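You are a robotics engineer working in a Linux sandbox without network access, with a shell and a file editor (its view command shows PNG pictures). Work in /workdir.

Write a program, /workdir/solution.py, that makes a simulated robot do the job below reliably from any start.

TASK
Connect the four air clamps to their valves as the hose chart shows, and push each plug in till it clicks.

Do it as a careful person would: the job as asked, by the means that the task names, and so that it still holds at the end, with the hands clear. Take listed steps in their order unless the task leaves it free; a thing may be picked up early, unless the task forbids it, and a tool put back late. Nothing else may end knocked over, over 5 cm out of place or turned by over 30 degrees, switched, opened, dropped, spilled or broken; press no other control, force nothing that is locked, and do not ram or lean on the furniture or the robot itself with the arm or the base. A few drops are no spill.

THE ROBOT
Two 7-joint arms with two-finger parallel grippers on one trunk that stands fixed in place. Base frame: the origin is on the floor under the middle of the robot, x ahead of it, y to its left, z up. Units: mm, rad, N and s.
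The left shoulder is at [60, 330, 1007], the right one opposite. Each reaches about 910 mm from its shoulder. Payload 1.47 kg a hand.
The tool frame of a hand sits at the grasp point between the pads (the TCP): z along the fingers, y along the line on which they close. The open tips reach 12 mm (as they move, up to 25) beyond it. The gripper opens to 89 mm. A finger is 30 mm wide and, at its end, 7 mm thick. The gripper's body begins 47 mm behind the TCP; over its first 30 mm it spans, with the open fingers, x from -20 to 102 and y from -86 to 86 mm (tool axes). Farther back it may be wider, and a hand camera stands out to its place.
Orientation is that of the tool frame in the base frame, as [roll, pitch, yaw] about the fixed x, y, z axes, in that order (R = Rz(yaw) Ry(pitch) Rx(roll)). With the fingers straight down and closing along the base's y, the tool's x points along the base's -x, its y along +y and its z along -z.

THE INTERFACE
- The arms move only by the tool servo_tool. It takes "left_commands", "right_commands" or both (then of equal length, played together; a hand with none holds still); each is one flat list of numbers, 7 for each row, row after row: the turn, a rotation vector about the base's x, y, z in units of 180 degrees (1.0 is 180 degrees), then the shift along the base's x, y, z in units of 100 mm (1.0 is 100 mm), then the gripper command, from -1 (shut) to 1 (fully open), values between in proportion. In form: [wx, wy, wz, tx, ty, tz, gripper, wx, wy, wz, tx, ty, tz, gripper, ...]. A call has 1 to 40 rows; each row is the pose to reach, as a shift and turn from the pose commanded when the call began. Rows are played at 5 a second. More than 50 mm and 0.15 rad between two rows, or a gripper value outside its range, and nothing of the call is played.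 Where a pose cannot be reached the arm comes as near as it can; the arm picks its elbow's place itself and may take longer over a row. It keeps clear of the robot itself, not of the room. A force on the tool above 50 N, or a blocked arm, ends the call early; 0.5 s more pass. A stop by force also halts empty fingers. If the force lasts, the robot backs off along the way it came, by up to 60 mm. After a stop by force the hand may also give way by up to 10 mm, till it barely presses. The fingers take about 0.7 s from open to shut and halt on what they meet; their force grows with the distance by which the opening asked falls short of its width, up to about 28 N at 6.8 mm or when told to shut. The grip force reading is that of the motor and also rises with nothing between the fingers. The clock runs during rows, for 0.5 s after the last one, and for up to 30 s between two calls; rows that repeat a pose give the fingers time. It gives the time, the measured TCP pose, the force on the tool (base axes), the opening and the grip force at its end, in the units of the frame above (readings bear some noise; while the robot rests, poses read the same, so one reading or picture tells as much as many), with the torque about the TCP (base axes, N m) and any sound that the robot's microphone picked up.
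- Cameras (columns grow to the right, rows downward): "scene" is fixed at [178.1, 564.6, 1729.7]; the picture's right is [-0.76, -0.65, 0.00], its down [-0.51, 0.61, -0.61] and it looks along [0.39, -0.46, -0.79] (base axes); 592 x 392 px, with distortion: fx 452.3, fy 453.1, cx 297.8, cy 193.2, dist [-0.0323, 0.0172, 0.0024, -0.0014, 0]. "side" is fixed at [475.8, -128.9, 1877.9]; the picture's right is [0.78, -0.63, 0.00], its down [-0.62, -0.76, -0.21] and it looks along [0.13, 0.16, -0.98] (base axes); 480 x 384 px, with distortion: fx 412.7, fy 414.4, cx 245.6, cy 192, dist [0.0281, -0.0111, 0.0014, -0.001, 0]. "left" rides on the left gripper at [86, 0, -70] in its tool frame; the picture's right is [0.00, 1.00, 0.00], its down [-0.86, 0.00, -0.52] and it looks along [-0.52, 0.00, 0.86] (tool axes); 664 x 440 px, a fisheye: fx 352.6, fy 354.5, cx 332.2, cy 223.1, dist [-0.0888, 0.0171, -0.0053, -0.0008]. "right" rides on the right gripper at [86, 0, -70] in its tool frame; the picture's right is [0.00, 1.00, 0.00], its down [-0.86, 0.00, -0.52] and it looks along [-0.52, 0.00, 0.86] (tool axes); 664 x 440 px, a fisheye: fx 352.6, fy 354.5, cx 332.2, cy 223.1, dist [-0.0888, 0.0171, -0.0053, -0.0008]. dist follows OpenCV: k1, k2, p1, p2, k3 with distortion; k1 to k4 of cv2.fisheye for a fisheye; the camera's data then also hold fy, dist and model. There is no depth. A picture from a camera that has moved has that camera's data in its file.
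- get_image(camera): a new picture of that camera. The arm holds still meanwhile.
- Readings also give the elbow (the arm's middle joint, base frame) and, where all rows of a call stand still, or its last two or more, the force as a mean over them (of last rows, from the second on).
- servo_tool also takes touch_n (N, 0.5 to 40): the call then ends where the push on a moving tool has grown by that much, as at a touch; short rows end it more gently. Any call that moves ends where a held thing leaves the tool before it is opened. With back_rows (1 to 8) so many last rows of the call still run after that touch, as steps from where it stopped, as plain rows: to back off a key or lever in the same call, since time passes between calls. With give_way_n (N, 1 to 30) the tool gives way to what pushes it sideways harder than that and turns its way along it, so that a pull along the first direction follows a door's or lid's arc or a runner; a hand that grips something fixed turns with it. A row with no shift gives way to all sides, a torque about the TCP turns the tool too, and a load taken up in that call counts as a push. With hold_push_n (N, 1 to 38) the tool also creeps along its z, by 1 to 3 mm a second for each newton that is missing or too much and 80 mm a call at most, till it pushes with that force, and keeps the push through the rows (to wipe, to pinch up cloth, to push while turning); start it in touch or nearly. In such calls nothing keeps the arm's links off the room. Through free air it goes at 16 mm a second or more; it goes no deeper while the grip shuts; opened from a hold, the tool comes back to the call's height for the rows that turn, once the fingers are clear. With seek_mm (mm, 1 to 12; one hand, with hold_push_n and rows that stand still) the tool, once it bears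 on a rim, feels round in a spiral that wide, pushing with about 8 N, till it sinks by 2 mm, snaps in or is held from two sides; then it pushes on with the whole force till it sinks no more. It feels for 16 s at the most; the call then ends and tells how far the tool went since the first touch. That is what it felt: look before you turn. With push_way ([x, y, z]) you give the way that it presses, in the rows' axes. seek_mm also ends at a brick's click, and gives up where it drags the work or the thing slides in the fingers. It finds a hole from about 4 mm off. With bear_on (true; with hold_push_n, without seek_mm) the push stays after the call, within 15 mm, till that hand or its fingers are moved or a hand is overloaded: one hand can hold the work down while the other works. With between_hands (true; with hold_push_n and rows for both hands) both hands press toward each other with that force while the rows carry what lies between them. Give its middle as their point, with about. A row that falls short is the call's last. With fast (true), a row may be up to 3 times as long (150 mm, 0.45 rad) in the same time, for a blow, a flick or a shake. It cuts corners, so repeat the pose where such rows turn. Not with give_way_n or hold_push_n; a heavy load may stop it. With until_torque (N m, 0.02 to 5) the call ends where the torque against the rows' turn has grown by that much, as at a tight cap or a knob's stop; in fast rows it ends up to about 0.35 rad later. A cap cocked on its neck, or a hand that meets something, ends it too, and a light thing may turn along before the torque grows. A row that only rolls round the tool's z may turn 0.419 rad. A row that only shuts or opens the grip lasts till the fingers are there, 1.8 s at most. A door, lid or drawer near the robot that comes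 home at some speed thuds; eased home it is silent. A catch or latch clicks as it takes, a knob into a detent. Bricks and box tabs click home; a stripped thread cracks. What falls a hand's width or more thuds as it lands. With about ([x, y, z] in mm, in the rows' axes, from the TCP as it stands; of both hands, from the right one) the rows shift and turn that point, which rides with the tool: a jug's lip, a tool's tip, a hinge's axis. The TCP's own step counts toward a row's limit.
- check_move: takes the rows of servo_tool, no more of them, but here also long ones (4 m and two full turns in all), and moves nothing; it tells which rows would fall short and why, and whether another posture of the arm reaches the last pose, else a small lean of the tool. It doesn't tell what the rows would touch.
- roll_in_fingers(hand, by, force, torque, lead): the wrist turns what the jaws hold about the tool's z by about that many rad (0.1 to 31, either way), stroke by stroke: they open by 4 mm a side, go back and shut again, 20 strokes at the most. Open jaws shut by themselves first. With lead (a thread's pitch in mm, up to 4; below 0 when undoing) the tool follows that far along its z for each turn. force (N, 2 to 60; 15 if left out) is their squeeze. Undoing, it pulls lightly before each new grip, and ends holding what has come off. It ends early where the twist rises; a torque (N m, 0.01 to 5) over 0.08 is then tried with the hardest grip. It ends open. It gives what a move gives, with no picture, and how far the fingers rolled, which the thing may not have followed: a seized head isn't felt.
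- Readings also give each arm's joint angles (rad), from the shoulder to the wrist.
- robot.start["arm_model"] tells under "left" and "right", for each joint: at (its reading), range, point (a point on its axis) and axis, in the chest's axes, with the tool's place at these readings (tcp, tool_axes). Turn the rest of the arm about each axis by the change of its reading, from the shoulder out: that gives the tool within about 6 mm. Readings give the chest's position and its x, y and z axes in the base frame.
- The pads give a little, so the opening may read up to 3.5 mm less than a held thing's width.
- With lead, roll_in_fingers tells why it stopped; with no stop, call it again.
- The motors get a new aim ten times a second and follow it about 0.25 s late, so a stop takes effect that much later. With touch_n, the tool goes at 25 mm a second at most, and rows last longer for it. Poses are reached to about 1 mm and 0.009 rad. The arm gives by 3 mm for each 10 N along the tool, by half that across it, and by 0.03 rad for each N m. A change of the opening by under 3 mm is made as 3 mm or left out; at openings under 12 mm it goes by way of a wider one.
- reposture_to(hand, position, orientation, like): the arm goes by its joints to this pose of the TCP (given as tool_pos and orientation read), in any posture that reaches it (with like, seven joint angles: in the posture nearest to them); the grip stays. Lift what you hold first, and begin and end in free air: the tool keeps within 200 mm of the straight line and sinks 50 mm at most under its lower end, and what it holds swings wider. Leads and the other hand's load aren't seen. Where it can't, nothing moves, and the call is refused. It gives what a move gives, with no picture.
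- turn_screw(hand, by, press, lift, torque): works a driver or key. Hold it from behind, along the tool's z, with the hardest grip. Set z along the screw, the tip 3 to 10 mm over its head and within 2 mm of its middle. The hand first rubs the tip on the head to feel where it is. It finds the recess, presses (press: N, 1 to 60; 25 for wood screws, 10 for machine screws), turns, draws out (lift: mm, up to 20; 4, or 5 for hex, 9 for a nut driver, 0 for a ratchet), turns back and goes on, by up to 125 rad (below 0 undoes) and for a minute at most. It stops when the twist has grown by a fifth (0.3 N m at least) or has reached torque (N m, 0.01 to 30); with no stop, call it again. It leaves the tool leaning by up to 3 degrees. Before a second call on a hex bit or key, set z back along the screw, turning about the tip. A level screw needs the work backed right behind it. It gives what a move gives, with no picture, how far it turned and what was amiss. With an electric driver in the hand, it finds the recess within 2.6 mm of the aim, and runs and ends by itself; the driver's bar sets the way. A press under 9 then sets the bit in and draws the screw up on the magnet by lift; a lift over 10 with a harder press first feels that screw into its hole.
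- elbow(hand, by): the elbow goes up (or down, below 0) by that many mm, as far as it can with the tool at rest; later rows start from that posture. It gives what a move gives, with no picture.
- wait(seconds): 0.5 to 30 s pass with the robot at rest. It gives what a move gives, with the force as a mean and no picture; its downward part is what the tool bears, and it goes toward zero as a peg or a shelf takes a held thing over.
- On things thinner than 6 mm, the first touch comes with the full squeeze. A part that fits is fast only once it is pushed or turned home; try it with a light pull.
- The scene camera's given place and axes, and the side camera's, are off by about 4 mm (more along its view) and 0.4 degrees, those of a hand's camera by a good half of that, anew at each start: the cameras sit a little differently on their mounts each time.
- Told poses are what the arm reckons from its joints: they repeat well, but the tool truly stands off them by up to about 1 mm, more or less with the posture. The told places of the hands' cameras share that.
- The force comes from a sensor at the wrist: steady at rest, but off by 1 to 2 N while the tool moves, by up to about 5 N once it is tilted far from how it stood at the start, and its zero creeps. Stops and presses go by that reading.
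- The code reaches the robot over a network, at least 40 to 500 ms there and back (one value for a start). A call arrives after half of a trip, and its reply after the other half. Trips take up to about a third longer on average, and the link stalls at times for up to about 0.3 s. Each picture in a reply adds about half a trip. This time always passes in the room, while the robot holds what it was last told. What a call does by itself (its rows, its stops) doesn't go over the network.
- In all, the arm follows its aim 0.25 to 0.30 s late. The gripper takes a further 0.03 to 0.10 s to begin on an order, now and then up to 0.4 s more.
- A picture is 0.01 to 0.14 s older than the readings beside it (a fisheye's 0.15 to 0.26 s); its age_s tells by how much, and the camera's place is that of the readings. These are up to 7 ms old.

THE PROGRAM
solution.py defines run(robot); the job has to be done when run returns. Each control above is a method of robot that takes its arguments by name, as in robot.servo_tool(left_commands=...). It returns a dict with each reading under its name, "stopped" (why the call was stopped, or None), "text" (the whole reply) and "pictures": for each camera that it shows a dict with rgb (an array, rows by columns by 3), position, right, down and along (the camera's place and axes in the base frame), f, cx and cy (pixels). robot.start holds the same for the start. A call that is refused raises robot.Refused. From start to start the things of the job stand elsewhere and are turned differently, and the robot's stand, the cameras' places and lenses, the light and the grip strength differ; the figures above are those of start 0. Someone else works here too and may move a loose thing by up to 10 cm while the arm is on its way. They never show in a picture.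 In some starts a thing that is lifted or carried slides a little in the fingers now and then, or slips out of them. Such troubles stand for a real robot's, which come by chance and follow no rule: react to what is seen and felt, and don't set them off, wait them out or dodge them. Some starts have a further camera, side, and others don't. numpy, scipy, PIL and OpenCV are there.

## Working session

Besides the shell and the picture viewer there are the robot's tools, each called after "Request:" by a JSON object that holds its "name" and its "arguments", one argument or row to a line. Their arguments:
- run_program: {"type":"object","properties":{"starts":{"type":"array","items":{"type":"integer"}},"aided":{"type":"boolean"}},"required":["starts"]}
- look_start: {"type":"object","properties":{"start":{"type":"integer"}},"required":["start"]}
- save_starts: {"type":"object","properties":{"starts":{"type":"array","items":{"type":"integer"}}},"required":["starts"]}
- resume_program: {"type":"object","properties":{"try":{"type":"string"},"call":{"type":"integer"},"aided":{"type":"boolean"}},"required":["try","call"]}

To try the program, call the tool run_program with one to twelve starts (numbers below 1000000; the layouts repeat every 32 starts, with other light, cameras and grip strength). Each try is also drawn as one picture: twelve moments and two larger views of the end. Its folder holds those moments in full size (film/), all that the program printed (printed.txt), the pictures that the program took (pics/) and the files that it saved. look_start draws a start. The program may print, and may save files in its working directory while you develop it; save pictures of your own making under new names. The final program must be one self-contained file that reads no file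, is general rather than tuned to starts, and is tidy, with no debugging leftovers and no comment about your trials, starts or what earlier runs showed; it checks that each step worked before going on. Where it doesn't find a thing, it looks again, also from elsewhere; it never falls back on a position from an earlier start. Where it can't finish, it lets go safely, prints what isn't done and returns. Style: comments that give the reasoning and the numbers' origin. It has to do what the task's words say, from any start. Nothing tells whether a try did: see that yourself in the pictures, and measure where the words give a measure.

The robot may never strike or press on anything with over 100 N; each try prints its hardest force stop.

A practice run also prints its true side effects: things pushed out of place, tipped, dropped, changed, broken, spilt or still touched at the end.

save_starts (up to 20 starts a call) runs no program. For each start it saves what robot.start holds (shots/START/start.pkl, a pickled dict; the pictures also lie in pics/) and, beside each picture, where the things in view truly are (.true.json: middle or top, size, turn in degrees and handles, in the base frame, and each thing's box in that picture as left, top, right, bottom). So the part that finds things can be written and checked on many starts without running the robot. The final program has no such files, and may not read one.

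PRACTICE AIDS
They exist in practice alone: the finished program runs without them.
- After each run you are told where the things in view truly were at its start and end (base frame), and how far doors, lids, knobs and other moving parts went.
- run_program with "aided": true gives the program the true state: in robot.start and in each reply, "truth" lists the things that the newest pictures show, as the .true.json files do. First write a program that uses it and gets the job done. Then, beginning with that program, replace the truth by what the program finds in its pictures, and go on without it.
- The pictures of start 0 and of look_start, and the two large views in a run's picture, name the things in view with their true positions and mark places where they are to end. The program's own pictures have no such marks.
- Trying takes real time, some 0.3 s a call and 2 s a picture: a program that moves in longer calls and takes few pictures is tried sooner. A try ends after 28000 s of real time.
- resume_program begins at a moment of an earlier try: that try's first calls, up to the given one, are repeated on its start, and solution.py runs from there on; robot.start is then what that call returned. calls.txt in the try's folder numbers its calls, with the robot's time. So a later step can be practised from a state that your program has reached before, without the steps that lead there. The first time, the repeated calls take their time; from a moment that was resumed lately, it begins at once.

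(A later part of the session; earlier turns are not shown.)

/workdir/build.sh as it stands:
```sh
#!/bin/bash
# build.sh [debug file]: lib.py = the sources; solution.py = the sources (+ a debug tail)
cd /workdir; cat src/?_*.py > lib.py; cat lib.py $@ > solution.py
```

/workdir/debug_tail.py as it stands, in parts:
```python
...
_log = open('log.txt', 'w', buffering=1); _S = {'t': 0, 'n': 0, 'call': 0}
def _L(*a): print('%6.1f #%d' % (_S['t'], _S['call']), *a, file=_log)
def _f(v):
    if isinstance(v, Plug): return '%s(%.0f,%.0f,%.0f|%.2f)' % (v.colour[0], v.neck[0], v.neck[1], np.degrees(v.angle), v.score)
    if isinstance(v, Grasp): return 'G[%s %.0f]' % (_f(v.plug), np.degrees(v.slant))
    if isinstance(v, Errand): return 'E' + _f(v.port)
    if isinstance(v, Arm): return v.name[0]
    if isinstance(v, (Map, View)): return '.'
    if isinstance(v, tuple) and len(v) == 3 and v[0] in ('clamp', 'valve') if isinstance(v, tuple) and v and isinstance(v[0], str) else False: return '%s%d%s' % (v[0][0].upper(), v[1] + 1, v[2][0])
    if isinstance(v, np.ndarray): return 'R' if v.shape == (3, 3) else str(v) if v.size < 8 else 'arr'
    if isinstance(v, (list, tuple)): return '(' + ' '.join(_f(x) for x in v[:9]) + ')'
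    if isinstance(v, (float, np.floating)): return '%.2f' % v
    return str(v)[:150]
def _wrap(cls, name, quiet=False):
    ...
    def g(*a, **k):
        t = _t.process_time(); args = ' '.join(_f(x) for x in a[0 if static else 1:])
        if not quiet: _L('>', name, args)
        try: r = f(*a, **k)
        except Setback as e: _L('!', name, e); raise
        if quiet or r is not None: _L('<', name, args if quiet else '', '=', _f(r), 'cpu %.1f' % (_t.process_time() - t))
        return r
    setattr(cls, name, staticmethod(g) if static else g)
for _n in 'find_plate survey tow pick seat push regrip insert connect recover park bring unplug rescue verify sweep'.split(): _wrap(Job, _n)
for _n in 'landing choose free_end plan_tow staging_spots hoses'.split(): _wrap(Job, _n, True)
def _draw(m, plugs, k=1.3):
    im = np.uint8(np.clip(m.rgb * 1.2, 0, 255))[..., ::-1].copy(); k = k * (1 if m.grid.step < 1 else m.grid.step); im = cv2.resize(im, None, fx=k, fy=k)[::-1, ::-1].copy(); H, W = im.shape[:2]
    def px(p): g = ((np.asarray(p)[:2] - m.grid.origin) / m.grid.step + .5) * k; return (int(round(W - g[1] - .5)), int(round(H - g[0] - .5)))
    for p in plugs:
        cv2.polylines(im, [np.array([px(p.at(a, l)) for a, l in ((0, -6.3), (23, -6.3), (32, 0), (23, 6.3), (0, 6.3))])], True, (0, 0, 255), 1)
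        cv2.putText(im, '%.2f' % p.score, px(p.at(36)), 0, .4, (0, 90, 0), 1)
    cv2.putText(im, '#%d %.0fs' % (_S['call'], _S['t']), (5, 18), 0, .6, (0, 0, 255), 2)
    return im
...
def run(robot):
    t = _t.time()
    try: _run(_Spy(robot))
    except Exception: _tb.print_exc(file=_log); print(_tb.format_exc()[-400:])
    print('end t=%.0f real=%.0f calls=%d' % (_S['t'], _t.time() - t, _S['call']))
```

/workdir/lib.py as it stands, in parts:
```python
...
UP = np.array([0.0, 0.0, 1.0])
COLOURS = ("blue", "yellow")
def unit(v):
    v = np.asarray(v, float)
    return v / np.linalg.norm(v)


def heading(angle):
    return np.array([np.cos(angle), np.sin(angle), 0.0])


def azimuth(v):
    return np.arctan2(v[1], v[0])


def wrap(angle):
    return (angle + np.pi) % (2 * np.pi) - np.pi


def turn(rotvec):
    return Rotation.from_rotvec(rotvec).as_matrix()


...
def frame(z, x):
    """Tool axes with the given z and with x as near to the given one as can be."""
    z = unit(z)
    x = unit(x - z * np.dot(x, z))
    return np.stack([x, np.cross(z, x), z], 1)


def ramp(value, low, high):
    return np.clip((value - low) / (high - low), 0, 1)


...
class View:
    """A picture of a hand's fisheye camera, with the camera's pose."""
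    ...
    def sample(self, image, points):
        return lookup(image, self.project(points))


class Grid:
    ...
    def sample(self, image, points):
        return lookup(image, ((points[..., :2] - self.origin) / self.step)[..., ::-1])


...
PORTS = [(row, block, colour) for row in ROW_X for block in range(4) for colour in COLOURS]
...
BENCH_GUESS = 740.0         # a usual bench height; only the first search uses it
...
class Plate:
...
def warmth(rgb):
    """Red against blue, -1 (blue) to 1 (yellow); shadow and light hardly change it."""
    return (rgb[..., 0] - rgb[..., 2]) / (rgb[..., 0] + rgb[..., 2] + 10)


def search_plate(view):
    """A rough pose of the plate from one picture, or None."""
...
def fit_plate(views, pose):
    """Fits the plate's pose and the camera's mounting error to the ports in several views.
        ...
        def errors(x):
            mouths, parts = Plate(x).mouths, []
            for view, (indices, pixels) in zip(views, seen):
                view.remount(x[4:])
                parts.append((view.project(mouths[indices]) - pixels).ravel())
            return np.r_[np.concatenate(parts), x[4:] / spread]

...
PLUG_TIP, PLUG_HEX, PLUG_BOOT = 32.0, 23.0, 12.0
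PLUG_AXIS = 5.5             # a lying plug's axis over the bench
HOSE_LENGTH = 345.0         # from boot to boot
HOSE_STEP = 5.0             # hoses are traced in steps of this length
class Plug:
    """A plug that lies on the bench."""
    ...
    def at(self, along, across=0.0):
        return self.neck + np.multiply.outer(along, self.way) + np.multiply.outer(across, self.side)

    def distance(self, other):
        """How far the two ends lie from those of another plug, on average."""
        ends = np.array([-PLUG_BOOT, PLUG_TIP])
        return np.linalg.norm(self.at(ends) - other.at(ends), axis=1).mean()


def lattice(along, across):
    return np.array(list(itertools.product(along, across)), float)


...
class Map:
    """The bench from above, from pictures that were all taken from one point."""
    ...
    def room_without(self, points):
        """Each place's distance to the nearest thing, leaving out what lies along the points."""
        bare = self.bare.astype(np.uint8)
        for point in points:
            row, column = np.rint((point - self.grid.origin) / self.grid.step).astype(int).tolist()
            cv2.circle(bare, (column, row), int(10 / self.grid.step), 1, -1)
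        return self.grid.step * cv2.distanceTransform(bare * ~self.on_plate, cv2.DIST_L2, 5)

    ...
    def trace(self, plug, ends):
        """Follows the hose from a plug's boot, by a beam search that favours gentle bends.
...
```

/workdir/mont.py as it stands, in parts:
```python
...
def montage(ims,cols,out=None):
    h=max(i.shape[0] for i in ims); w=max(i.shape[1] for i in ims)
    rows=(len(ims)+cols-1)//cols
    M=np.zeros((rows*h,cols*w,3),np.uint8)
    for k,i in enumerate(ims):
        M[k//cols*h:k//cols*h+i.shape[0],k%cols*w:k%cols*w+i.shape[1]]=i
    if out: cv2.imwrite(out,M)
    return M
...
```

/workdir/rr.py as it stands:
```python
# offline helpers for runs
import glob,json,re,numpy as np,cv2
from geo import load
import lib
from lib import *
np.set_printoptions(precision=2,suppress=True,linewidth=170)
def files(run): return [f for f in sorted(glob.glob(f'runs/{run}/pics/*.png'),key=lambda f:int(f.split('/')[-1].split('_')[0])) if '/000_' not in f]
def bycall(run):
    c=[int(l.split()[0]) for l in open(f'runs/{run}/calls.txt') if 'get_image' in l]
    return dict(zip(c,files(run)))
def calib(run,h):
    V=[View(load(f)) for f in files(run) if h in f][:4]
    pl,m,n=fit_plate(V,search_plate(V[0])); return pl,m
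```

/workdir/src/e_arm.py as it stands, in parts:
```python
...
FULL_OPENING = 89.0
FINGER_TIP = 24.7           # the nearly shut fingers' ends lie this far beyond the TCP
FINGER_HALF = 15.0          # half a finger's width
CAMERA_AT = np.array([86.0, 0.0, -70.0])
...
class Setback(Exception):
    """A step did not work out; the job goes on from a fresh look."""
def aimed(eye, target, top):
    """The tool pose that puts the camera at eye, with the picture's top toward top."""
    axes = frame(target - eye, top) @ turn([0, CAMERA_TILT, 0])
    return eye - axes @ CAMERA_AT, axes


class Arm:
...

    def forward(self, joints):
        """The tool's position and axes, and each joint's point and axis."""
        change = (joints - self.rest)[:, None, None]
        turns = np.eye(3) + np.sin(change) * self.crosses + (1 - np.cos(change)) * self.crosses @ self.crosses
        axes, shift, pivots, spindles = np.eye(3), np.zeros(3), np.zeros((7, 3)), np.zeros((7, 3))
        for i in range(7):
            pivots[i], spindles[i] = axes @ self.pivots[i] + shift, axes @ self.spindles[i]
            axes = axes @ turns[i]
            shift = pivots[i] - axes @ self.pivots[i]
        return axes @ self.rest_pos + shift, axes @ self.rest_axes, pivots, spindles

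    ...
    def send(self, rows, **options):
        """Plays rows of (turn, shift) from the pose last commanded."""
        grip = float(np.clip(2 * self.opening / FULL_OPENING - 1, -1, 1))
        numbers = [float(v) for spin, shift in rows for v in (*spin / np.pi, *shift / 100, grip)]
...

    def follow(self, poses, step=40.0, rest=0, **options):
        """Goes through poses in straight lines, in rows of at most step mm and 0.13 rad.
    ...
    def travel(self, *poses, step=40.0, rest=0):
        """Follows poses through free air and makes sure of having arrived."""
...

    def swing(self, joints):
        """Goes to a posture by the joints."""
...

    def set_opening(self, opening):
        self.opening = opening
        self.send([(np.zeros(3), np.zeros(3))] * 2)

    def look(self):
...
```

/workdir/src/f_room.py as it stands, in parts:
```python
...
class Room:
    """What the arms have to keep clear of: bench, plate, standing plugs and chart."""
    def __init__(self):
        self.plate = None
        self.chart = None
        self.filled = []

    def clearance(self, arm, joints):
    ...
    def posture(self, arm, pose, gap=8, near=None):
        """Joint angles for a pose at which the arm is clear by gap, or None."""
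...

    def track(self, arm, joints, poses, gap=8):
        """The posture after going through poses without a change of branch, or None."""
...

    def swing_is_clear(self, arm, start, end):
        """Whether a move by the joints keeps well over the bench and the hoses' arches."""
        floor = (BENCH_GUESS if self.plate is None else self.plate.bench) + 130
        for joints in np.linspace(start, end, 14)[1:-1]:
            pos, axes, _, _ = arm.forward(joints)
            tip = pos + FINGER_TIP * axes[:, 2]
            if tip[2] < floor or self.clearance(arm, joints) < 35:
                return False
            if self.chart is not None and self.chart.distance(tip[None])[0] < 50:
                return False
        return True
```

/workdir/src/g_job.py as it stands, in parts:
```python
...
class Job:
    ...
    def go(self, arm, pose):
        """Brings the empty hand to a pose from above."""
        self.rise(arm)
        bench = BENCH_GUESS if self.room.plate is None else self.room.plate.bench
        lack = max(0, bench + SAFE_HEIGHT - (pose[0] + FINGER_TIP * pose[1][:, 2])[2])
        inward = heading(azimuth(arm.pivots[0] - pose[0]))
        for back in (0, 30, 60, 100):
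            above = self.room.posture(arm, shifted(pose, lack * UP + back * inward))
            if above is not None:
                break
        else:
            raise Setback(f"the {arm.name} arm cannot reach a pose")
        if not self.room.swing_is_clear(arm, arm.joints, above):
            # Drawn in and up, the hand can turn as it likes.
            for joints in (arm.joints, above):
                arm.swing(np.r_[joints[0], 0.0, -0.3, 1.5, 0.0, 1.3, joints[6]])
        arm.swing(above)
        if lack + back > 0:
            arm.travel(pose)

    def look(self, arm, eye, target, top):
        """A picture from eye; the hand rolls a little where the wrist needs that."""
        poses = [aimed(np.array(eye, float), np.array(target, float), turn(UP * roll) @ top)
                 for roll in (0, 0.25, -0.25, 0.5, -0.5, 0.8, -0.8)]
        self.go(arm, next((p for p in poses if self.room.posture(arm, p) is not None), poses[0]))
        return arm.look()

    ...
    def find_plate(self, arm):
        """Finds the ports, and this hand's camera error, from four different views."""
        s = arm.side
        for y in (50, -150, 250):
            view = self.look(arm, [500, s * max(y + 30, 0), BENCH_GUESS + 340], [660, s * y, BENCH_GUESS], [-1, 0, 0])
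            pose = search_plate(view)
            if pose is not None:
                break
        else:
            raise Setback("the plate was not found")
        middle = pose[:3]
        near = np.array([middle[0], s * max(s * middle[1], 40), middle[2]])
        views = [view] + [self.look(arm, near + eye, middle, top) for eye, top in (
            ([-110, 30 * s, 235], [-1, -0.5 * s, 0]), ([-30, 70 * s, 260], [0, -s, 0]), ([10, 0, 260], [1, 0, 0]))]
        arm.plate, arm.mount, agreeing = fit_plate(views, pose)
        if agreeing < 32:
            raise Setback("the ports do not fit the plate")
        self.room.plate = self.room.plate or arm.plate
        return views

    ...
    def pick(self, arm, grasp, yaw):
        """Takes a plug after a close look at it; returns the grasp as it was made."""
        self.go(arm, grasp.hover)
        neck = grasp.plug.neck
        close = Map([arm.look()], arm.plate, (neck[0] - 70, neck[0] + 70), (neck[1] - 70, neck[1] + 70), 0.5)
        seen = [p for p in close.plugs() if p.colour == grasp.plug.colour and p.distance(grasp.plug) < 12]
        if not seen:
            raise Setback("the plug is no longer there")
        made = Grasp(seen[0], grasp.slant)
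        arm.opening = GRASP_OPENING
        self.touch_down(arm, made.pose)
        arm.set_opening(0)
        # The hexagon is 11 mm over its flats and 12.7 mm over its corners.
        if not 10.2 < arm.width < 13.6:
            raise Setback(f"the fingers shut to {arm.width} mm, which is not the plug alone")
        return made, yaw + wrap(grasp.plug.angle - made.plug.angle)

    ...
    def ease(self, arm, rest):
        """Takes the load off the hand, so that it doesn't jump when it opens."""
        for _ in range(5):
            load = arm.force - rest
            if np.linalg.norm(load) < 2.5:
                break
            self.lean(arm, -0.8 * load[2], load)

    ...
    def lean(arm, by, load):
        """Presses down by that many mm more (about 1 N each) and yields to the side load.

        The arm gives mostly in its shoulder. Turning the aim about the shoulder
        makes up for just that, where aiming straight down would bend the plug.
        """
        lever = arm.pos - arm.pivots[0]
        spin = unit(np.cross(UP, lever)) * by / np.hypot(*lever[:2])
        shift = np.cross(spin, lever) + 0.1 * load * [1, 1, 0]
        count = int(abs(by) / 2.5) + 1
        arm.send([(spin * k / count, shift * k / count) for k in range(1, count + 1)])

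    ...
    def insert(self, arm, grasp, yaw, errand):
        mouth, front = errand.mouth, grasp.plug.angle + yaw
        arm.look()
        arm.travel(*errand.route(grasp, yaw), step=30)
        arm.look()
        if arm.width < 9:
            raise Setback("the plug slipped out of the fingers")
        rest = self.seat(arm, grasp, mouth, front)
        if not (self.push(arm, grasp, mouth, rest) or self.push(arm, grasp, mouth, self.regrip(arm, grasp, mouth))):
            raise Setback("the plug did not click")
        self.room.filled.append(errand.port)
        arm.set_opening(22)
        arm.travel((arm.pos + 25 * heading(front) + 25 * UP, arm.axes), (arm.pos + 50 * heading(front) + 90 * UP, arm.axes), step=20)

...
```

View /workdir/v/a.png

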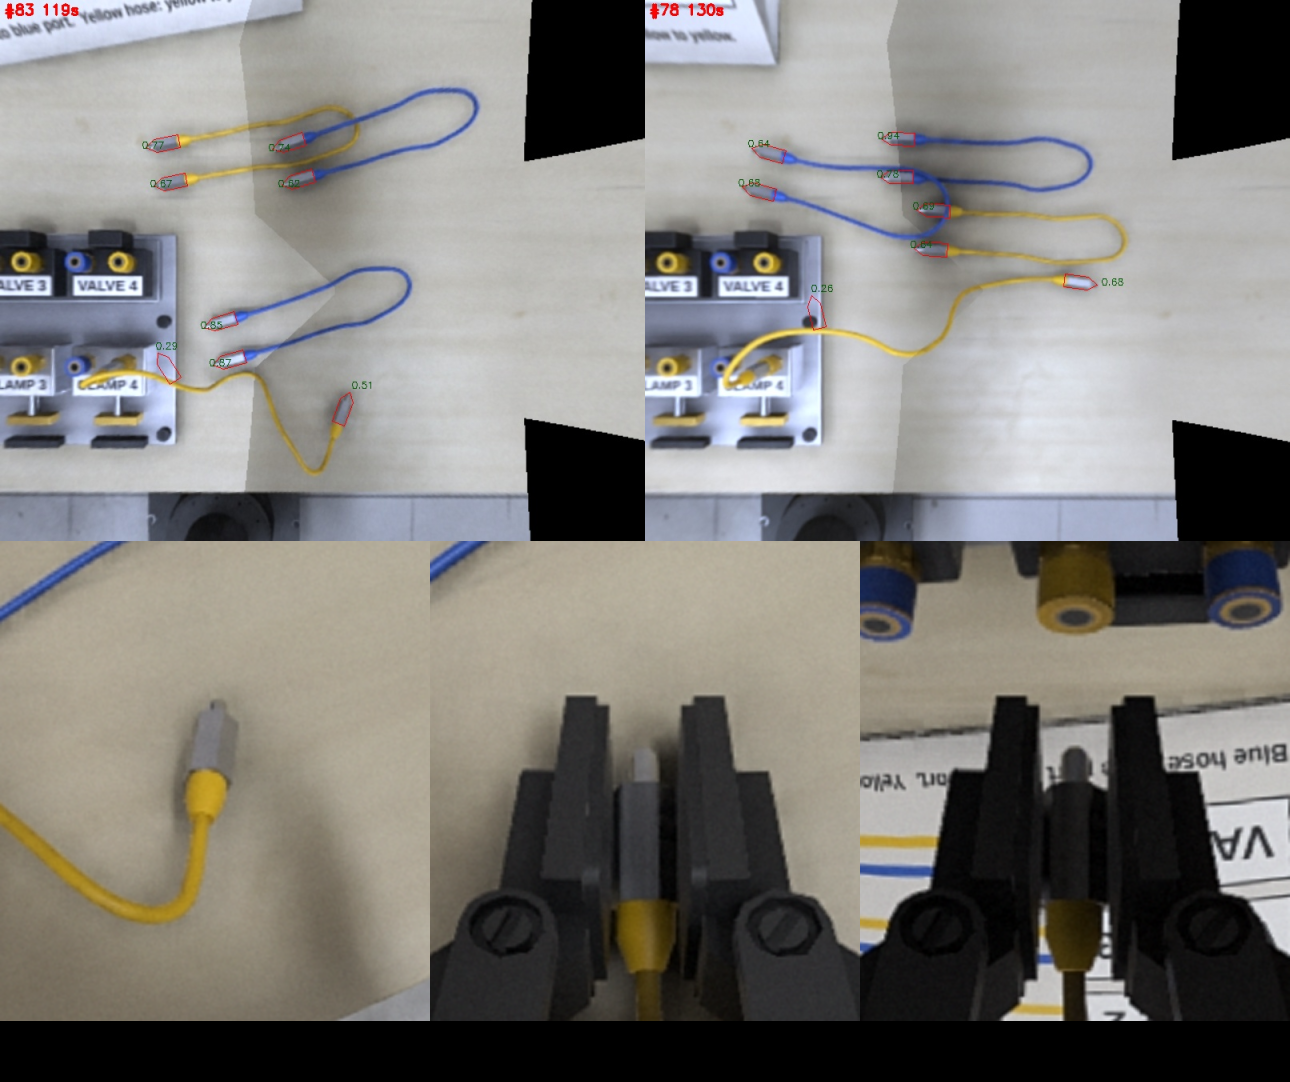

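```bash
cd /workdir; mkdir -p old; mv src/g_job.py old/g_job_v1.py
cat > src/g_plan.py <<'E'


# ------------------------------------------------------------------ planning

GRASP_AT = 12.0             # the fingers' corner goes to the middle of the hexagon
CORNER_GAP = 1.0            # that corner over the bench when the fingers shut
HOME_DEPTH = 10.5           # a clicked plug's tip under the port's mouth
SLANTS = np.radians([30, 25, 35, 40, 45])   # angles between a held plug and the fingers
# Where the camera stands off an upright plug, for the right arm. By choice it
# faces the robot: the fingers then shut along the row, and the arm reaches farthest.
FRONTS = np.radians([175, 160, 145, 130, 215, 230])
LANDING = 250.0             # a hose that is laid out ends about this far from its first port
UPRIGHT = np.pi / 2


def holding(way, front, slant):
    """Tool axes that hold a plug pointing along way, the camera on its front side."""
    return frame(np.cos(slant) * way - np.sin(slant) * front, np.sin(slant) * way + np.cos(slant) * front)


def corner_pose(point, axes):
    """The tool pose that puts the fingers' lowest corner at a point."""
    x = FINGER_HALF * np.clip(-50 * axes[2, 0], -1, 1)
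    return point - axes @ [x, 0, FINGER_TIP], axes


def shifted(pose, shift):
    return pose[0] + shift, pose[1]


class Grasp:
    """How a lying plug is taken: low from behind, by the fingers' corner.

    The fingers then stand only slant off the plug's axis, so that the hand can
    go down between the other plugs once the plug is upright.
    """

    def __init__(self, plug, slant):
        self.plug, self.slant = plug, slant
        corner = plug.at(GRASP_AT) + (CORNER_GAP - PLUG_AXIS) * UP
        self.pose = corner_pose(corner, holding(plug.way, UP, slant))
        self.hover = shifted(self.pose, 55 * UP - 30 * plug.way)
        # The plug's tip, its direction and its side toward the camera, in tool axes.
        self.tip, self.way, self.front = np.array([plug.at(PLUG_TIP) - self.pose[0], plug.way, UP]) @ self.pose[1]

    def tip_pose(self, point, axes):
        return point - axes @ self.tip, axes

    def upright(self, point, front):
        return self.tip_pose(point, holding(-UP, heading(front), self.slant))

    def carry(self, stations):
        """Poses that take the plug through stations of (its tip's place, pitch, yaw)."""
        keys = np.array([np.r_[point, pitch, yaw] for point, pitch, yaw in stations])
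        steps = [keys[0]]
        for last, key in zip(keys, keys[1:]):
            count = int(max(np.linalg.norm((key - last)[:3]) / 80, np.linalg.norm((key - last)[3:]) / 0.4)) + 1
            steps += list(np.linspace(last, key, count + 1)[1:])
        return [self.tip_pose(step[:3], turn(UP * step[4]) @ turn(self.plug.side * step[3]) @ self.pose[1])
                for step in steps]


class Errand:
    """Where a plug has to go.

    A hose's first plug has a direction outward from its port in which the rest
    of the hose is to be laid; its second has the anchor, the first one's port.
    """

    def __init__(self, plate, port, anchor=None, outward=None):
        self.port, self.mouth, self.outward = port, plate.mouth(port), outward
        self.anchor = None if anchor is None else plate.mouth(anchor)

    def hang(self):
        """Where the first plug is held for the whole hose to hang clear of the bench."""
        return self.mouth + 300 * heading(self.outward) + 240 * UP

    def lay_out(self, angle, yaw):
        """Stations that set the hanging plug down and draw the hose straight toward the port.

        A hose remembers its fold: carried low, it flips its other plug onto the plate.
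        """
        inward = wrap(self.outward + np.pi - angle)
        way = heading(self.outward)
        return [(self.hang(), UPRIGHT, inward), (self.mouth + 220 * way + 140 * UP, UPRIGHT, inward),
                (self.mouth + 25 * way + 70 * UP, UPRIGHT, yaw), (self.mouth + 22 * UP, UPRIGHT, yaw)]

    def route(self, grasp, yaw):
        """Poses from the bench to just over the port; standing plugs reach 35 mm over the mouths."""
        tip = grasp.plug.at(PLUG_TIP)
        if self.anchor is None:
            stations = self.lay_out(grasp.plug.angle, yaw)
            stations.insert(0, ((tip + self.hang()) / 2 + 105 * UP, 0.2, stations[0][2] / 2))
        else:
            # An arc over the anchor leaves the hose no slack to snag with.
            stations = [((tip + self.anchor) / 2 + 170 * UP, 0.5, 0.3 * yaw), (self.anchor + 190 * UP, UPRIGHT, 0.75 * yaw),
                        (self.mouth + 70 * UP, UPRIGHT, yaw), (self.mouth + 22 * UP, UPRIGHT, yaw)]
        return grasp.carry([(tip + 25 * UP, 0, 0)] + stations)


class Planner:
    """Finds grasps and routes that one arm can follow."""

    def __init__(self, arm, room):
        self.arm, self.room, self.plate = arm, room, arm.plate

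    def lying(self, point, angle):
        return Plug(None, np.r_[point[:2], self.plate.bench + PLUG_AXIS], angle, 0)

    def reaches(self, poses, gap=4):
        return self.room.track(self.arm, self.room.posture(self.arm, poses[0], gap), poses[1:], gap) is not None

    def grasp(self, plug, errand):
        """A grasp and a turn about the vertical that bring a plug to its port, or None."""
        for slant in SLANTS:
            grasp = Grasp(plug, slant)
            if not self.reaches([grasp.hover, grasp.pose], 6):
                continue
            for front in -self.arm.side * FRONTS:
                down = grasp.upright(errand.mouth - (HOME_DEPTH + 3) * UP, front)
                if not self.reaches([down]):
                    continue
                short = wrap(front - plug.angle)
                for yaw in (short, short - 2 * np.pi * np.sign(short)):
                    if abs(yaw) < 5.3 and self.reaches([grasp.hover, grasp.pose] + errand.route(grasp, yaw) + [down]):
                        return grasp, yaw
        return None

    def unplugging(self, port, errand):
        """A grasp of a standing plug, its pose, and the route and turn that lay its hose out anew; or None."""
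        mouth = self.plate.mouth(port)
        for slant, front, goal in itertools.product(SLANTS, -self.arm.side * FRONTS, -self.arm.side * FRONTS[:3]):
            grasp = Grasp(self.lying(mouth, front), slant)
            pose = grasp.upright(mouth - HOME_DEPTH * UP, front)
            stations = errand.lay_out(front, goal - front)
            route = grasp.carry([(mouth + 25 * UP, UPRIGHT, 0), (mouth + 220 * UP, UPRIGHT, 0)] + stations)
            if self.reaches([pose] + route + [grasp.upright(errand.mouth - (HOME_DEPTH + 3) * UP, goal)]):
                return grasp, pose, route, goal - front
        return None

    def lanes(self, bench, link, own):
        """Directions from a link's outer port to lay its hose in, the roomiest first.

        The hose's own plugs, and what can be traced from them, are no obstacles.
        """
        room = bench.room_without([point for plug in own for point in
                                   (*bench.trace(plug, [])[1], *plug.at(np.arange(-12, 33, 4.0))[:, :2])])
        mouth, second = self.plate.mouth(link[0]), Errand(self.plate, link[1], link[0])
        options = []
        for angle in self.arm.side * np.radians(np.arange(45, 116, 5)):
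            spot = self.lying(mouth + LANDING * heading(angle), angle)
            gaps = bench.grid.sample(room, spot.at(np.arange(-30, 46, 15.0)))
            options.append((8 * abs(abs(angle) - 1.4) - np.minimum(gaps, 45).mean() - 0.5 * min(gaps.min(), 30), angle, spot))
        for _, angle, spot in sorted(options):
            # The hose leaves the hand on the side away from the robot, and lands 0.1 rad off that way.
            errand = Errand(self.plate, link[0], outward=angle + 0.1 * self.arm.side)
            hanging = Grasp(spot, SLANTS[0]).upright(errand.hang(), errand.outward + np.pi)
            if self.reaches([hanging]) and self.grasp(spot, second):
                yield errand, spot

    def staging_spots(self, bench, plug, errand):
        """A few bare places beside the plate from which a loose hose's plug can be brought to its port."""
        side, options = self.arm.side, []
        for x, y, angle in itertools.product(range(-120, 140, 20), range(200, 440, 20), (90, 60, 30, 0)):
            spot = self.lying(self.plate.centre + [x, side * y, 0], -side * np.radians(angle))
            room = bench.grid.sample(bench.room, spot.at(np.array([-40, -20, 0, 20, 45]))).min()
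            if room > 12:
                options.append((max(0, 40 - room) / 5 + np.linalg.norm(spot.neck - plug.neck) / 200
                                + abs(angle - 70) / 60 + abs(wrap(spot.angle - plug.angle)) / 2, len(options), spot))
        spots = []
        for _, _, spot in sorted(options):
            # A margin of 25 mm and 15 degrees, since a towed plug does not land exactly.
            beyond = self.lying(spot.neck + [25, 0, 0], spot.angle - side * 0.25)
            if (all(spot.distance(other) > 35 for other in spots)
                    and self.reaches([Grasp(beyond, SLANTS[0]).pose]) and self.grasp(spot, errand)):
                spots.append(spot)
                if len(spots) == 4:
                    break
        return spots

    def tow(self, bench, plug, spots):
        """Where to take a plug's hose, and the poses that lay the plug on one of the spots; or None."""
        course = bench.trace(plug, [])[1]
        course = np.c_[course, np.full(len(course), self.plate.bench + 0.5)]
        things = np.maximum(np.maximum(*bench.colour.values()), bench.steel)
        options = []
        for index in range(4, 14):
            way = unit(course[index - 1] - course[index + 1])
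            busy = max(bench.spots(things, np.r_[course[index, :2], azimuth(way)], lattice(range(-14, 15, 2), (side,)))
                       for side in (-17, -14, -11, -8, 8, 11, 14, 17))
            for skew, slant, flip in itertools.product((0, -25, 25, -50, 50), (90, 70, 110, 55, 42), (0, 1)):
                cost = 20 * busy + 0.3 * index + abs(skew) / 30 + abs(slant - 80) / 40
                options.append((cost, index, azimuth(way) + np.radians(skew), np.radians(slant), flip))
        tried = set()
        for _, index, angle, slant, flip in sorted(options):
            key = (index // 4, round(angle / 0.3), slant, flip)
            take = corner_pose(course[index], holding(heading(angle + flip * np.pi), UP, slant))
            if key in tried or tried.add(key) or not self.reaches([shifted(take, 60 * UP), take], 6):
                continue
            for spot in spots:
                # The plug is hung up, set down on its tip, and laid by drawing the hose back.
                lead = PLUG_BOOT + HOSE_STEP * index
                end = spot.at(-lead) + (3 - PLUG_AXIS) * UP
                start, over = course[index], end + (lead + 25) * spot.way
                yaw = wrap(spot.angle - angle)
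                poses = [corner_pose(start + (lead + 45) * UP + (over - start) * share, turn(UP * yaw * share) @ take[1])
                         for share in np.linspace(0, 1, 7)]
                poses += [corner_pose(p, poses[-1][1]) for p in (end + 15 * spot.way + 6 * UP, end)]
                if self.reaches([take] + poses, 6):
                    return take, poses
        return None
E
cat > src/h_hand.py <<'E'


# ------------------------------------------------------------------ handling

GRASP_OPENING = 20.0        # 3.5 mm to spare on either side of the hexagon's corners
SAFE_HEIGHT = 190.0         # finger tips over the bench between steps: over the hoses' arches


class Hand(Arm):
    """An arm that gets about the room, looks, and handles plugs."""

    def __init__(self, robot, name, room):
        super().__init__(robot, name)
        self.room = room

    def lack(self, pose):
        """How far a pose's finger tips are under the safe height."""
        return self.room.bench + SAFE_HEIGHT - (pose[0] + FINGER_TIP * pose[1][:, 2])[2]

    def overhead(self, pose):
        """Poses at the safe height over a pose, drawn in more and more for the sake of reach."""
        inward = heading(azimuth(self.pivots[0] - pose[0]))
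        return [shifted(pose, max(0, self.lack(pose)) * UP + back * inward) for back in (0, 30, 60, 100)]

    def rise(self):
        if self.lack((self.pos, self.axes)) > 10:
            poses = self.overhead((self.pos, self.axes))
            self.travel(next((p for p in poses if self.room.track(self, self.joints, [p], 0) is not None), poses[-1]))

    def go(self, pose):
        """Brings the empty hand to a pose from above."""
        self.rise()
        postures = (self.room.posture(self, p) for p in self.overhead(pose))
        above = next((joints for joints in postures if joints is not None), None)
        if above is None:
            raise Setback(f"the {self.name} arm cannot reach a pose")
        if not self.room.swing_is_clear(self, self.joints, above):
            # Drawn in and up, the hand can turn as it likes.
            for joints in (self.joints, above):
                self.swing(np.r_[joints[0], 0.0, -0.3, 1.5, 0.0, 1.3, joints[6]])
        self.swing(above)
        self.travel(pose)

    def park(self):
        self.go((np.array([380.0, 520.0 * self.side, 1080.0]), frame(-UP, [0, -self.side, 0])))

    def look_from(self, eye, target, top):
        """A picture from eye; the hand rolls a little where the wrist needs that."""
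        poses = [aimed(np.array(eye, float), np.array(target, float), turn(UP * roll) @ top)
                 for roll in (0, 0.25, -0.25, 0.5, -0.5, 0.8, -0.8)]
        self.go(next((p for p in poses if self.room.posture(self, p) is not None), poses[0]))
        return self.look()

    def find_plate(self):
        """Finds the ports, and this hand's camera error, from four different views."""
        s = self.side
        for y in (50, -150, 250):
            view = self.look_from([500, s * max(y + 30, 0), BENCH_GUESS + 340], [660, s * y, BENCH_GUESS], [-1, 0, 0])
            pose = search_plate(view)
            if pose is not None:
                break
        else:
            raise Setback("the plate was not found")
        middle = pose[:3]
        near = np.array([middle[0], s * max(s * middle[1], 40), middle[2]])
        views = [view] + [self.look_from(near + eye, middle, top) for eye, top in (
            ([-110, 30 * s, 235], [-1, -0.5 * s, 0]), ([-30, 70 * s, 260], [0, -s, 0]), ([10, 0, 260], [1, 0, 0]))]
        plate, mount, agreeing = fit_plate(views, pose)
        if agreeing < 32:
            raise Setback("the ports do not fit the plate")
        # Each arm keeps its own plate, which takes up that arm's own errors.
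        self.plate, self.mount = plate, mount
        self.room.plate, self.room.bench = plate, plate.bench

    def survey(self, shift):
        """Maps this arm's side of the bench from two pictures taken from one point."""
        centre, s = self.plate.centre, self.side
        below = np.array([centre[0] + 20, centre[1] + 280 * s, self.plate.bench])
        eye = below + 340 * UP + np.multiply(shift, [1, s, 1])
        poses = [aimed(eye, below + [0, s * y, 0], np.array([0, -s, 0])) for y in (170, -50)]
        self.go(poses[0])
        self.set_opening(FULL_OPENING)
        views = [self.look()]
        self.travel(poses[1])
        views.append(self.look())
        return Map(views, self.plate, (centre[0] - 220, centre[0] + 300), sorted([centre[1], centre[1] + 620 * s]))

    # On the bench

    def touch_down(self, pose):
        """Lowers the open fingers' corner to the bench, and lifts it off again by a hair."""
        self.opening = GRASP_OPENING
        self.travel(shifted(pose, 25 * UP), shifted(pose, 12 * UP), rest=1)
        self.follow([shifted(pose, -5 * UP)], 1.5, touch_n=3)
        self.follow([(np.r_[pose[0][:2], self.pos[2] + CORNER_GAP], pose[1])])

    def tow(self, take, poses):
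        self.go(shifted(take, 60 * UP))
        self.touch_down(take)
        self.set_opening(0)
        # The hose is 4 mm thick, and the pads give by 1 mm.
        if not 1 < self.width < 5.5:
            raise Setback(f"the fingers shut to {self.width} mm, which is not one hose")
        self.travel(*poses, step=20)
        self.set_opening(GRASP_OPENING)

    def shut_on_plug(self):
        self.set_opening(0)
        # The hexagon is 11 mm over its flats and 12.7 mm over its corners.
        if not 10.2 < self.width < 13.6:
            raise Setback(f"the fingers shut to {self.width} mm, which is not the plug alone")

    def pick(self, grasp, yaw):
        """Takes a plug after a close look at it; returns the grasp and turn as they now are."""
        self.go(grasp.hover)
        x, y, _ = grasp.plug.neck
        close = Map([self.look()], self.plate, (x - 70, x + 70), (y - 70, y + 70), 0.5)
        seen = [p for p in close.plugs() if p.colour == grasp.plug.colour and p.distance(grasp.plug) < 12]
        if not seen:
            raise Setback("the plug is no longer there")
        made = Grasp(seen[0], grasp.slant)
        self.touch_down(made.pose)
        self.shut_on_plug()
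        return made, yaw + wrap(grasp.plug.angle - made.plug.angle)

    def sight(self, grasp, colour):
        """How much farther out than thought the held plug sits, by its boot's face; None if unseen."""
        view = self.look()
        along = np.arange(-22, 22, 0.25)
        spots = (grasp.tip + 4.5 * grasp.front + np.multiply.outer(along - PLUG_TIP, grasp.way)[:, None]
                 + np.multiply.outer([-3, -1.5, 0, 1.5, 3], [0, 1, 0]))
        tint = warmth(view.sample(view.rgb, self.pos + spots @ self.axes.T))
        paint = ramp(tint if colour == "yellow" else -tint, 0.2, 0.45).mean(1)
        # Paint over the 5 mm behind the face, and none over the 5 mm before it.
        steps = np.correlate(paint, np.repeat([1, -1], 20) / 20, "valid")
        return along[steps.argmax() + 20] if steps.max() > 0.4 else None

    # At the port

    def depth(self, grasp, mouth):
        return mouth[2] - (self.pos + self.axes @ grasp.tip)[2]

    def lean(self, by, load):
        """Presses down by that many mm more (about 1 N each) and yields to the side load.

        The arm gives mostly in its shoulder. Turning the aim about the shoulder
        makes up for just that, where aiming straight down would bend the plug.
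        """
        lever = self.pos - self.pivots[0]
        spin = unit(np.cross(UP, lever)) * by / np.hypot(*lever[:2])
        shift = np.cross(spin, lever) + 0.1 * load * [1, 1, 0]
        count = int(abs(by) / 2.5) + 1
        self.send([(spin * k / count, shift * k / count) for k in range(1, count + 1)])

    def ease(self, rest):
        """Takes the load off the hand, so that it doesn't jump when it opens."""
        for _ in range(4):
            load = self.force - rest
            if abs(load[2]) < 2.5 and np.linalg.norm(load) < 4.5:
                break
            self.lean(-0.8 * load[2], load)

    def seat(self, grasp, mouth, front):
        """Sets the nipple into the port, feeling about for it; returns the force at rest, or None."""
        # The camera cannot see how the plug lies toward or away from it, so that way comes first.
        for ahead, aside in ((0, 0), (4, 0), (-4, 0), (0, 3.5), (0, -3.5), (8, 0), (-8, 0)):
            aim = mouth + ahead * heading(front) + aside * heading(front + np.pi / 2)
            self.travel(grasp.upright(aim + 7 * UP, front))
            self.travel(grasp.upright(aim + 3 * UP, front), rest=2)
            rest, touched = self.force, None
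            for _ in range(16):
                load, depth = self.force - rest, self.depth(grasp, mouth)
                if touched is None and load[2] > 1.5:
                    touched = depth
                if load[2] > 11 or depth > HOME_DEPTH:
                    break
                if touched is None:
                    self.send([(np.zeros(3), -2 * UP)])
                else:
                    self.lean(3, load)
            # In the hole the nipple sinks by 2 to 4 mm under 11 N; on the rim it stays put.
            if touched is not None and touched < 6 and depth - touched > 1.2:
                return rest
            self.ease(rest)
            self.travel((self.pos + (depth + 7) * UP, self.axes), step=6)
        return None

    def push(self, grasp, mouth, rest):
        """Leans on the plug till it has clicked and is right down; tells whether it clicked.

        The click takes about 22 N. A hand that gets deeper than the plug can go is slipping on it.
        """
        self.sounds.clear()
        for _ in range(16):
            load = self.force - rest
            if load[2] > (20 if self.heard("snap") else 33) or self.depth(grasp, mouth) > HOME_DEPTH + 1:
                break
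            self.lean(4 if load[2] < 16 else 2.5, load)
        self.ease(rest)
        return self.heard("snap")

    def regrip(self, grasp, mouth):
        """Takes the standing plug anew, deeper between the pads, where they hold 30 N rather than 18."""
        axes = self.axes
        self.set_opening(19)
        self.travel((mouth + 13 * UP - axes @ [-3, 0, FINGER_TIP], axes), step=8, rest=2)
        rest = self.force
        self.shut_on_plug()
        # A plug that is seated but not home stands about 5 mm deep.
        grasp.tip = (mouth - 5 * UP - self.pos) @ self.axes
        return rest

    @staticmethod
    def doorway(pose, front):
        """Poses that lead the open fingers off a standing plug, away from its hose."""
        return [shifted(pose, 25 * heading(front) + 25 * UP), shifted(pose, 50 * heading(front) + 90 * UP)]

    def insert(self, grasp, route, front, port):
        """Carries the held plug along the route and pushes it home."""
        mouth = self.plate.mouth(port)
        self.travel(*route, step=30)
        if self.width < 8:
            raise Setback("the plug slipped out of the fingers")
        slide = self.sight(grasp, port[2])
        if slide is not None:
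            grasp.tip = grasp.tip + slide * grasp.way
            rest = self.seat(grasp, mouth, front)
            for attempt in range(0 if rest is None else 3):
                if self.push(grasp, mouth, self.regrip(grasp, mouth) if attempt else rest):
                    self.room.filled.add(port)
                    self.set_opening(22)
                    self.travel(*self.doorway((self.pos, self.axes), front), step=20)
                    return
        # Rather than dropped on the plate, the plug is taken back the way it came.
        self.travel((self.pos + 25 * UP, self.axes), step=5)
        self.travel(*route[::-1], step=30)
        raise Setback("the plug did not go in")

    def unplug(self, pose, front, port):
        doorway = self.doorway(pose, front)
        self.opening = 24
        self.go(doorway[1])
        self.travel(doorway[0], pose, step=12)
        self.shut_on_plug()
        self.room.filled.discard(port)
        self.travel(shifted(pose, 35 * UP), step=5)
        self.sounds.clear()
E
cat > src/i_job.py <<'E'


# ------------------------------------------------------------------- the job

# Shifts of the survey's eye (ahead, outward, up), for another look after a setback.
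VIEWPOINTS = ((0, 0, 0), (-70, 40, -40), (30, -50, -50))


def clutter(bench, plug):
    """How much of other hoses and plugs lies where the fingers take a plug, 0 to 1.

    A hose along the fingers' way reads 1, one across it 0.2, and one over the plug thrice that.
    """
    pose, paint = np.r_[plug.neck[:2], plug.angle], np.maximum(*bench.colour.values())
    return max(weight * bench.spots(image, pose, lattice(np.arange(3, 20), (side,)))
               for image, sides, weight in ((paint, range(-18, 19, 2), 1), (paint, (0,), 3),
                                            (bench.steel, (-17, -14, 14, 17), 1))
               for side in sides)


def pair_cost(bench, a, b):
    """How badly two plugs do as the two ends of one hose; a clear trace costs about 5."""
    traces = [bench.trace(one, [other])[0][0] for one, other in ((a, b), (b, a))]
    cost = min([25] + [t[0] for t in traces if t])
    # A hose that nobody has touched lies folded, its plugs side by side.
    offset = b.neck - a.neck
    folded = abs(offset @ a.way) < 14 and 28 < abs(offset @ a.side) < 48 and a.way @ b.way > 0.9
    return cost + (0 if folded else 6)


def hoses(bench, plugs):
    """The plugs of one colour in groups, as the hoses most likely join them."""
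    costs = {(i, j): pair_cost(bench, plugs[i], plugs[j]) for i, j in itertools.combinations(range(len(plugs)), 2)}
    choices = [pairs for count in range(3) for pairs in itertools.combinations(costs, count)
               if len({i for pair in pairs for i in pair}) == 2 * count]
    best = min(choices, key=lambda pairs: sum(costs[pair] - 24 for pair in pairs))
    groups = [[plugs[i] for i in pair] for pair in best]
    # False finds score under 0.45.
    return groups + [[p] for p in plugs if p.score > 0.45 and not any(p in group for group in groups)]


def free_end(bench, plugs, anchor, spare):
    """The plug whose hose comes from the anchor, or None; spare are the loose hose's plugs as last seen."""
    def moved(plug):
        return min([8] + [plug.distance(old) / 5 for old in spare])

    options = [(25 + sum(moved(p) for p in plugs if p.score > 0.45) / 4, 0, None)]
    for plug in plugs:
        if plug.score > 0.4 and np.linalg.norm(plug.neck - anchor) < HOSE_LENGTH:
            cost = 10 * (1 - plug.score)
            if spare:
                # The loose hose has to be accounted for by the other plugs, and this one has to be new.
                rest = [p for p in plugs if p is not plug]
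                cost += 2 * (8 - moved(plug)) + min(
                    [18] + [moved(p) + 8 for p in rest]
                    + [(moved(a) + moved(b) + pair_cost(bench, a, b)) / 2 for a, b in itertools.combinations(rest, 2)])
            options.append((cost, len(options), plug))
    return min(options)[2]


class Job:
    def __init__(self, robot):
        self.room = Room()
        self.hands = {name: Hand(robot, name, self.room) for name in ("left", "right")}
        self.busy = None
        self.links = []     # (hand, outer port, inner port), in the order of work
        self.spare = {}     # for a hand and a colour, the plugs of the hose not yet taken
        self.setbacks = 0
        self.tows = 0

    def use(self, hand):
        """Gives the bench to one hand at a time."""
        for other in self.hands.values():
            if other is not hand and self.busy in (other, None):
                other.park()
        self.busy = hand

    def begin(self, hand, bench, links):
        """Takes the easiest hose for one of the links and plugs it into the outer port."""
        planner, plugs, options = Planner(hand, self.room), bench.plugs(), []
        for link in links:
            mine = [p for p in plugs if p.colour == link[0][2]][:5]
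            errand = Errand(hand.plate, link[0], outward=hand.side * 1.6)
            for own in hoses(bench, mine):
                for plug in own:
                    cost = (12 * clutter(bench, plug) + 6 * max(clutter(bench, p) for p in own) + 4 * (2 - len(own))
                            + np.linalg.norm(plug.neck - errand.mouth) / 100 + (0 if planner.grasp(plug, errand) else 3))
                    options.append((cost, len(options), link, plug, own, [p for p in mine if p not in own and p.score > 0.45]))
        if not options:
            raise Setback("no hose was found")
        _, _, link, plug, own, self.spare[hand, link[0][2]] = min(options)
        errands = [errand for errand, _ in itertools.islice(planner.lanes(bench, link, own), 3)]
        if not errands:
            raise Setback("there is no room to lay a hose out")
        if not any(self.bring(hand, bench, plug, errand) for errand in errands):
            self.tow(hand, planner.tow(bench, plug, planner.staging_spots(bench, plug, errands[0])))

    def finish(self, hand, bench, link):
        """Plugs in the second end of a hose that has its first in one of the link's ports."""
        planner, colour = Planner(hand, self.room), link[0][2]
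        plugs = [p for p in bench.plugs() if p.colour == colour]
        plug = None
        if link[0] in self.room.filled:
            plug = free_end(bench, plugs, hand.plate.mouth(link[0]), self.spare[hand, colour])
        if plug and self.bring(hand, bench, plug, Errand(hand.plate, link[1], link[0])):
            return
        lanes = list(itertools.islice(planner.lanes(bench, link, [plug] if plug else []), 4))
        # The hose springs back from any other way than straight out from its port.
        tow = plug and self.tows < 2 and planner.tow(bench, plug, [spot for _, spot in lanes])
        if tow:
            self.tow(hand, tow)
            return
        # Wherever the free end has got to, the plugged one can be found: start from that again.
        port = link[0] if link[0] in self.room.filled else link[1]
        for errand, _ in lanes:
            plan = planner.unplugging(port, errand)
            if plan:
                grasp, pose, route, yaw = plan
                self.tows = 0
                hand.unplug(pose, grasp.plug.angle, port)
                hand.insert(grasp, route, grasp.plug.angle + yaw, errand.port)
                return
        raise Setback("a hose's second plug is out of reach")

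    def bring(self, hand, bench, plug, errand):
        """Plugs a plug in if it can be taken as it lies; tells whether it could."""
        plan = clutter(bench, plug) < 0.4 and Planner(hand, self.room).grasp(plug, errand)
        if plan:
            grasp, yaw = hand.pick(*plan)
            hand.insert(grasp, errand.route(grasp, yaw), grasp.plug.angle + yaw, errand.port)
            self.tows = 0
        return bool(plan)

    def tow(self, hand, plan):
        if not plan:
            raise Setback("a plug is out of reach")
        self.tows += 1
        hand.tow(*plan)

    def step(self):
        """Does the next thing that the ports' state asks for."""
        todo = sorted((l for l in self.links if not self.room.filled >= set(l[1:])),
                      key=lambda l: -len(self.room.filled & set(l[1:])))
        hand, outer, inner = todo[0]
        self.use(hand)
        bench = hand.survey(VIEWPOINTS[self.setbacks % len(VIEWPOINTS)])
        if self.room.filled & {outer, inner}:
            self.finish(hand, bench, (outer, inner))
        else:
            self.begin(hand, bench, [l[1:] for l in todo if l[1][:2] == outer[:2]])

    def work(self):
        left, right = self.hands["left"], self.hands["right"]
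        for hand in (left, right):
            self.use(hand)
            hand.find_plate()
        for hand, outer, inner in ((right, ("clamp", 3), ("valve", 1)), (left, ("clamp", 0), ("valve", 2)),
                                   (left, ("valve", 0), ("clamp", 1)), (right, ("valve", 3), ("clamp", 2))):
            self.links += [(hand, (*outer, colour), (*inner, colour)) for colour in COLOURS]
        idle = 0
        while len(self.room.filled) < len(PORTS) and idle < 8:
            before = len(self.room.filled)
            try:
                self.step()
                self.setbacks = 0
            except Setback as setback:
                print("trying again:", setback)
                self.setbacks += 1
                self.busy.set_opening(GRASP_OPENING)
                self.busy.rise()
            idle = 0 if len(self.room.filled) > before else idle + 1
        self.busy.park()


def run(robot):
    job = Job(robot)
    try:
        job.work()
    except Setback as setback:
        print("not done:", setback)
E
python3 - <<'E'
s=open('src/f_room.py').read()
s=s.replace("        self.filled = []\n","        self.bench = BENCH_GUESS\n        self.filled = set()\n")
s=s.replace("floor = (BENCH_GUESS if self.plate is None else self.plate.bench) + 130","floor = self.bench + 130")
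open('src/f_room.py','w').write(s)
s=open('src/e_arm.py').read()
s=s.replace('''    def forward(self''','''    def heard(self, sound):
        return any(sound in text for text in self.sounds)

    def forward(self''')
s=s.replace('''    def set_opening(self, opening):
        self.opening = opening
        self.send([(np.zeros(3), np.zeros(3))] * 2)''','''    def set_opening(self, opening):
        self.opening = opening
        if abs(self.width - opening) > 1.5:
            self.send([(np.zeros(3), np.zeros(3))] * 2)''')
open('src/e_arm.py','w').write(s)
s=open('debug_tail.py').read()
a=s.index("for _n in 'find_plate"); b=s.index('def _draw')
s=s[:a]+'''for _n in 'find_plate tow pick regrip unplug park'.split(): _wrap(Hand, _n)
for _n in 'sight seat push'.split(): _wrap(Hand, _n, True)
for _n in 'begin finish verify read_chart'.split(): _wrap(Job, _n)
for _n in 'bring'.split(): _wrap(Job, _n, True)
for _n in 'staging_spots'.split(): _wrap(Planner, _n, True)
def _wrapf(name):
    f = globals()[name]
    def g(*a):
        r = f(*a); _L('<', name, '=', _f(r)); return r
    globals()[name] = g
for _n in 'hoses free_end'.split(): _wrapf(_n)
'''+s[b:]
s=s.replace("return 'E' + _f(v.port)","return 'E' + _f(v.port) + ('' if v.outward is None else '@%.0f' % np.degrees(v.outward))")
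s=s.replace("% (v.colour[0], v.neck[0]","% ((v.colour or 's')[0], v.neck[0]")
s=s.replace("if quiet or r is not None: _L('<', name, args if quiet else '', '=', _f(r), 'cpu %.1f' % (_t.process_time() - t))","if quiet or r is not None: _L('<', name, args if name == 'bring' else '', '=', _f(r))")
s=s.replace("if not quiet: _L('>', name, args)","if not quiet: _L('>', name, args[:60] if name not in ('regrip', 'pick') else '')")
s=s.replace("def _L(*a): print(","def _L(*a): print(")
s=s.replace("    t = _t.time()\n    try: _run","    t = _t.time(); import builtins\n    globals()['print'] = lambda *a, **k: builtins.print(*a, **k) if k else (builtins.print(*a), _L('PRINT', *a))\n    try: _run")
open('debug_tail.py','w').write(s)
E
./build.sh debug_tail.py
cat > t12.py <<'E'
from rr import *; import pickle,re
class Rb: start=pickle.load(open('shots/0/start.pkl','rb'))
h=Hand(Rb,'right',Room())
for run in ('013_start4','013_start0','013_start1'):
    pl,m=calib(run,'right'); B=bycall(run)
    for l in open(f'runs/{run}/log.txt'):
        r=re.search(r'#(\d+) > seat r G\[(.).* (\d\d)\]',l)
        if r:
            pic=load(B[int(r[1])]); v=View(pic,m)
            A=np.array([pic[k] for k in ('right','down','along')]).T
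            T=np.array([[0,1,0],[-np.cos(.543),0,-np.sin(.543)],[-np.sin(.543),0,np.cos(.543)]]).T
            h.axes=A@T.T; h.pos=np.array(pic['position'])-h.axes@CAMERA_AT; h.look=lambda:v
            g=Grasp(Plug('blue',np.array([600,0,746.5]),0,1),np.radians(int(r[3])))
            print(run,r[1],r[2],r[3],h.sight(g,'blue' if r[2]=='b' else 'yellow'))
E
python3 t12.py
```

```text
013_start4 42 y 30 1.5
013_start4 112 y 30 1.75
013_start4 173 b 30 1.5
013_start4 298 b 30 10.0
013_start0 41 y 40 0.75
013_start0 101 y 30 -4.75
013_start1 42 y 30 1.25
013_start1 100 y 30 3.0
013_start1 164 b 30 0.5
013_start1 273 b 30 0.0
```

```bash
cd /workdir; python3 - <<'E'
from rr import *; from mont import montage
ims=[]
for run,k in (('013_start4',298),('013_start4',173),('013_start1',100),('013_start1',164),('013_start1',273)):
    im=cv2.imread(bycall(run)[k]); ims.append(cv2.resize(np.uint8(np.clip(im[250:400,295:370]*2.,0,255)),None,fx=3,fy=3))
    print(k,[tuple(im[v,330:335].mean(0).astype(int)[::-1].tolist()) for v in range(296,366,7)])
montage(ims,5,'v/a.png')
E
```

```text
298 [(40, 37, 36), (38, 35, 34), (43, 42, 48), (31, 43, 74), (34, 48, 84), (33, 42, 73), (17, 31, 63), (23, 38, 73), (28, 44, 83), (32, 49, 92)]
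173 [(31, 29, 26), (29, 27, 25), (30, 27, 26), (30, 28, 27), (34, 32, 31), (36, 34, 33), (20, 33, 67), (24, 39, 77), (29, 44, 84), (32, 50, 93)]
100 [(36, 32, 29), (37, 32, 29), (36, 31, 28), (37, 32, 29), (37, 33, 30), (40, 35, 33), (69, 52, 23), (96, 68, 7), (112, 80, 13), (126, 90, 18)]
164 [(34, 30, 28), (33, 30, 28), (32, 29, 28), (31, 28, 26), (35, 32, 30), (37, 34, 33), (38, 35, 34), (20, 33, 67), (24, 39, 76), (30, 44, 84)]
273 [(25, 21, 16), (20, 16, 12), (13, 9, 7), (18, 14, 10), (13, 10, 7), (18, 14, 11), (17, 14, 12), (24, 32, 57), (27, 40, 77), (33, 47, 87)]
```

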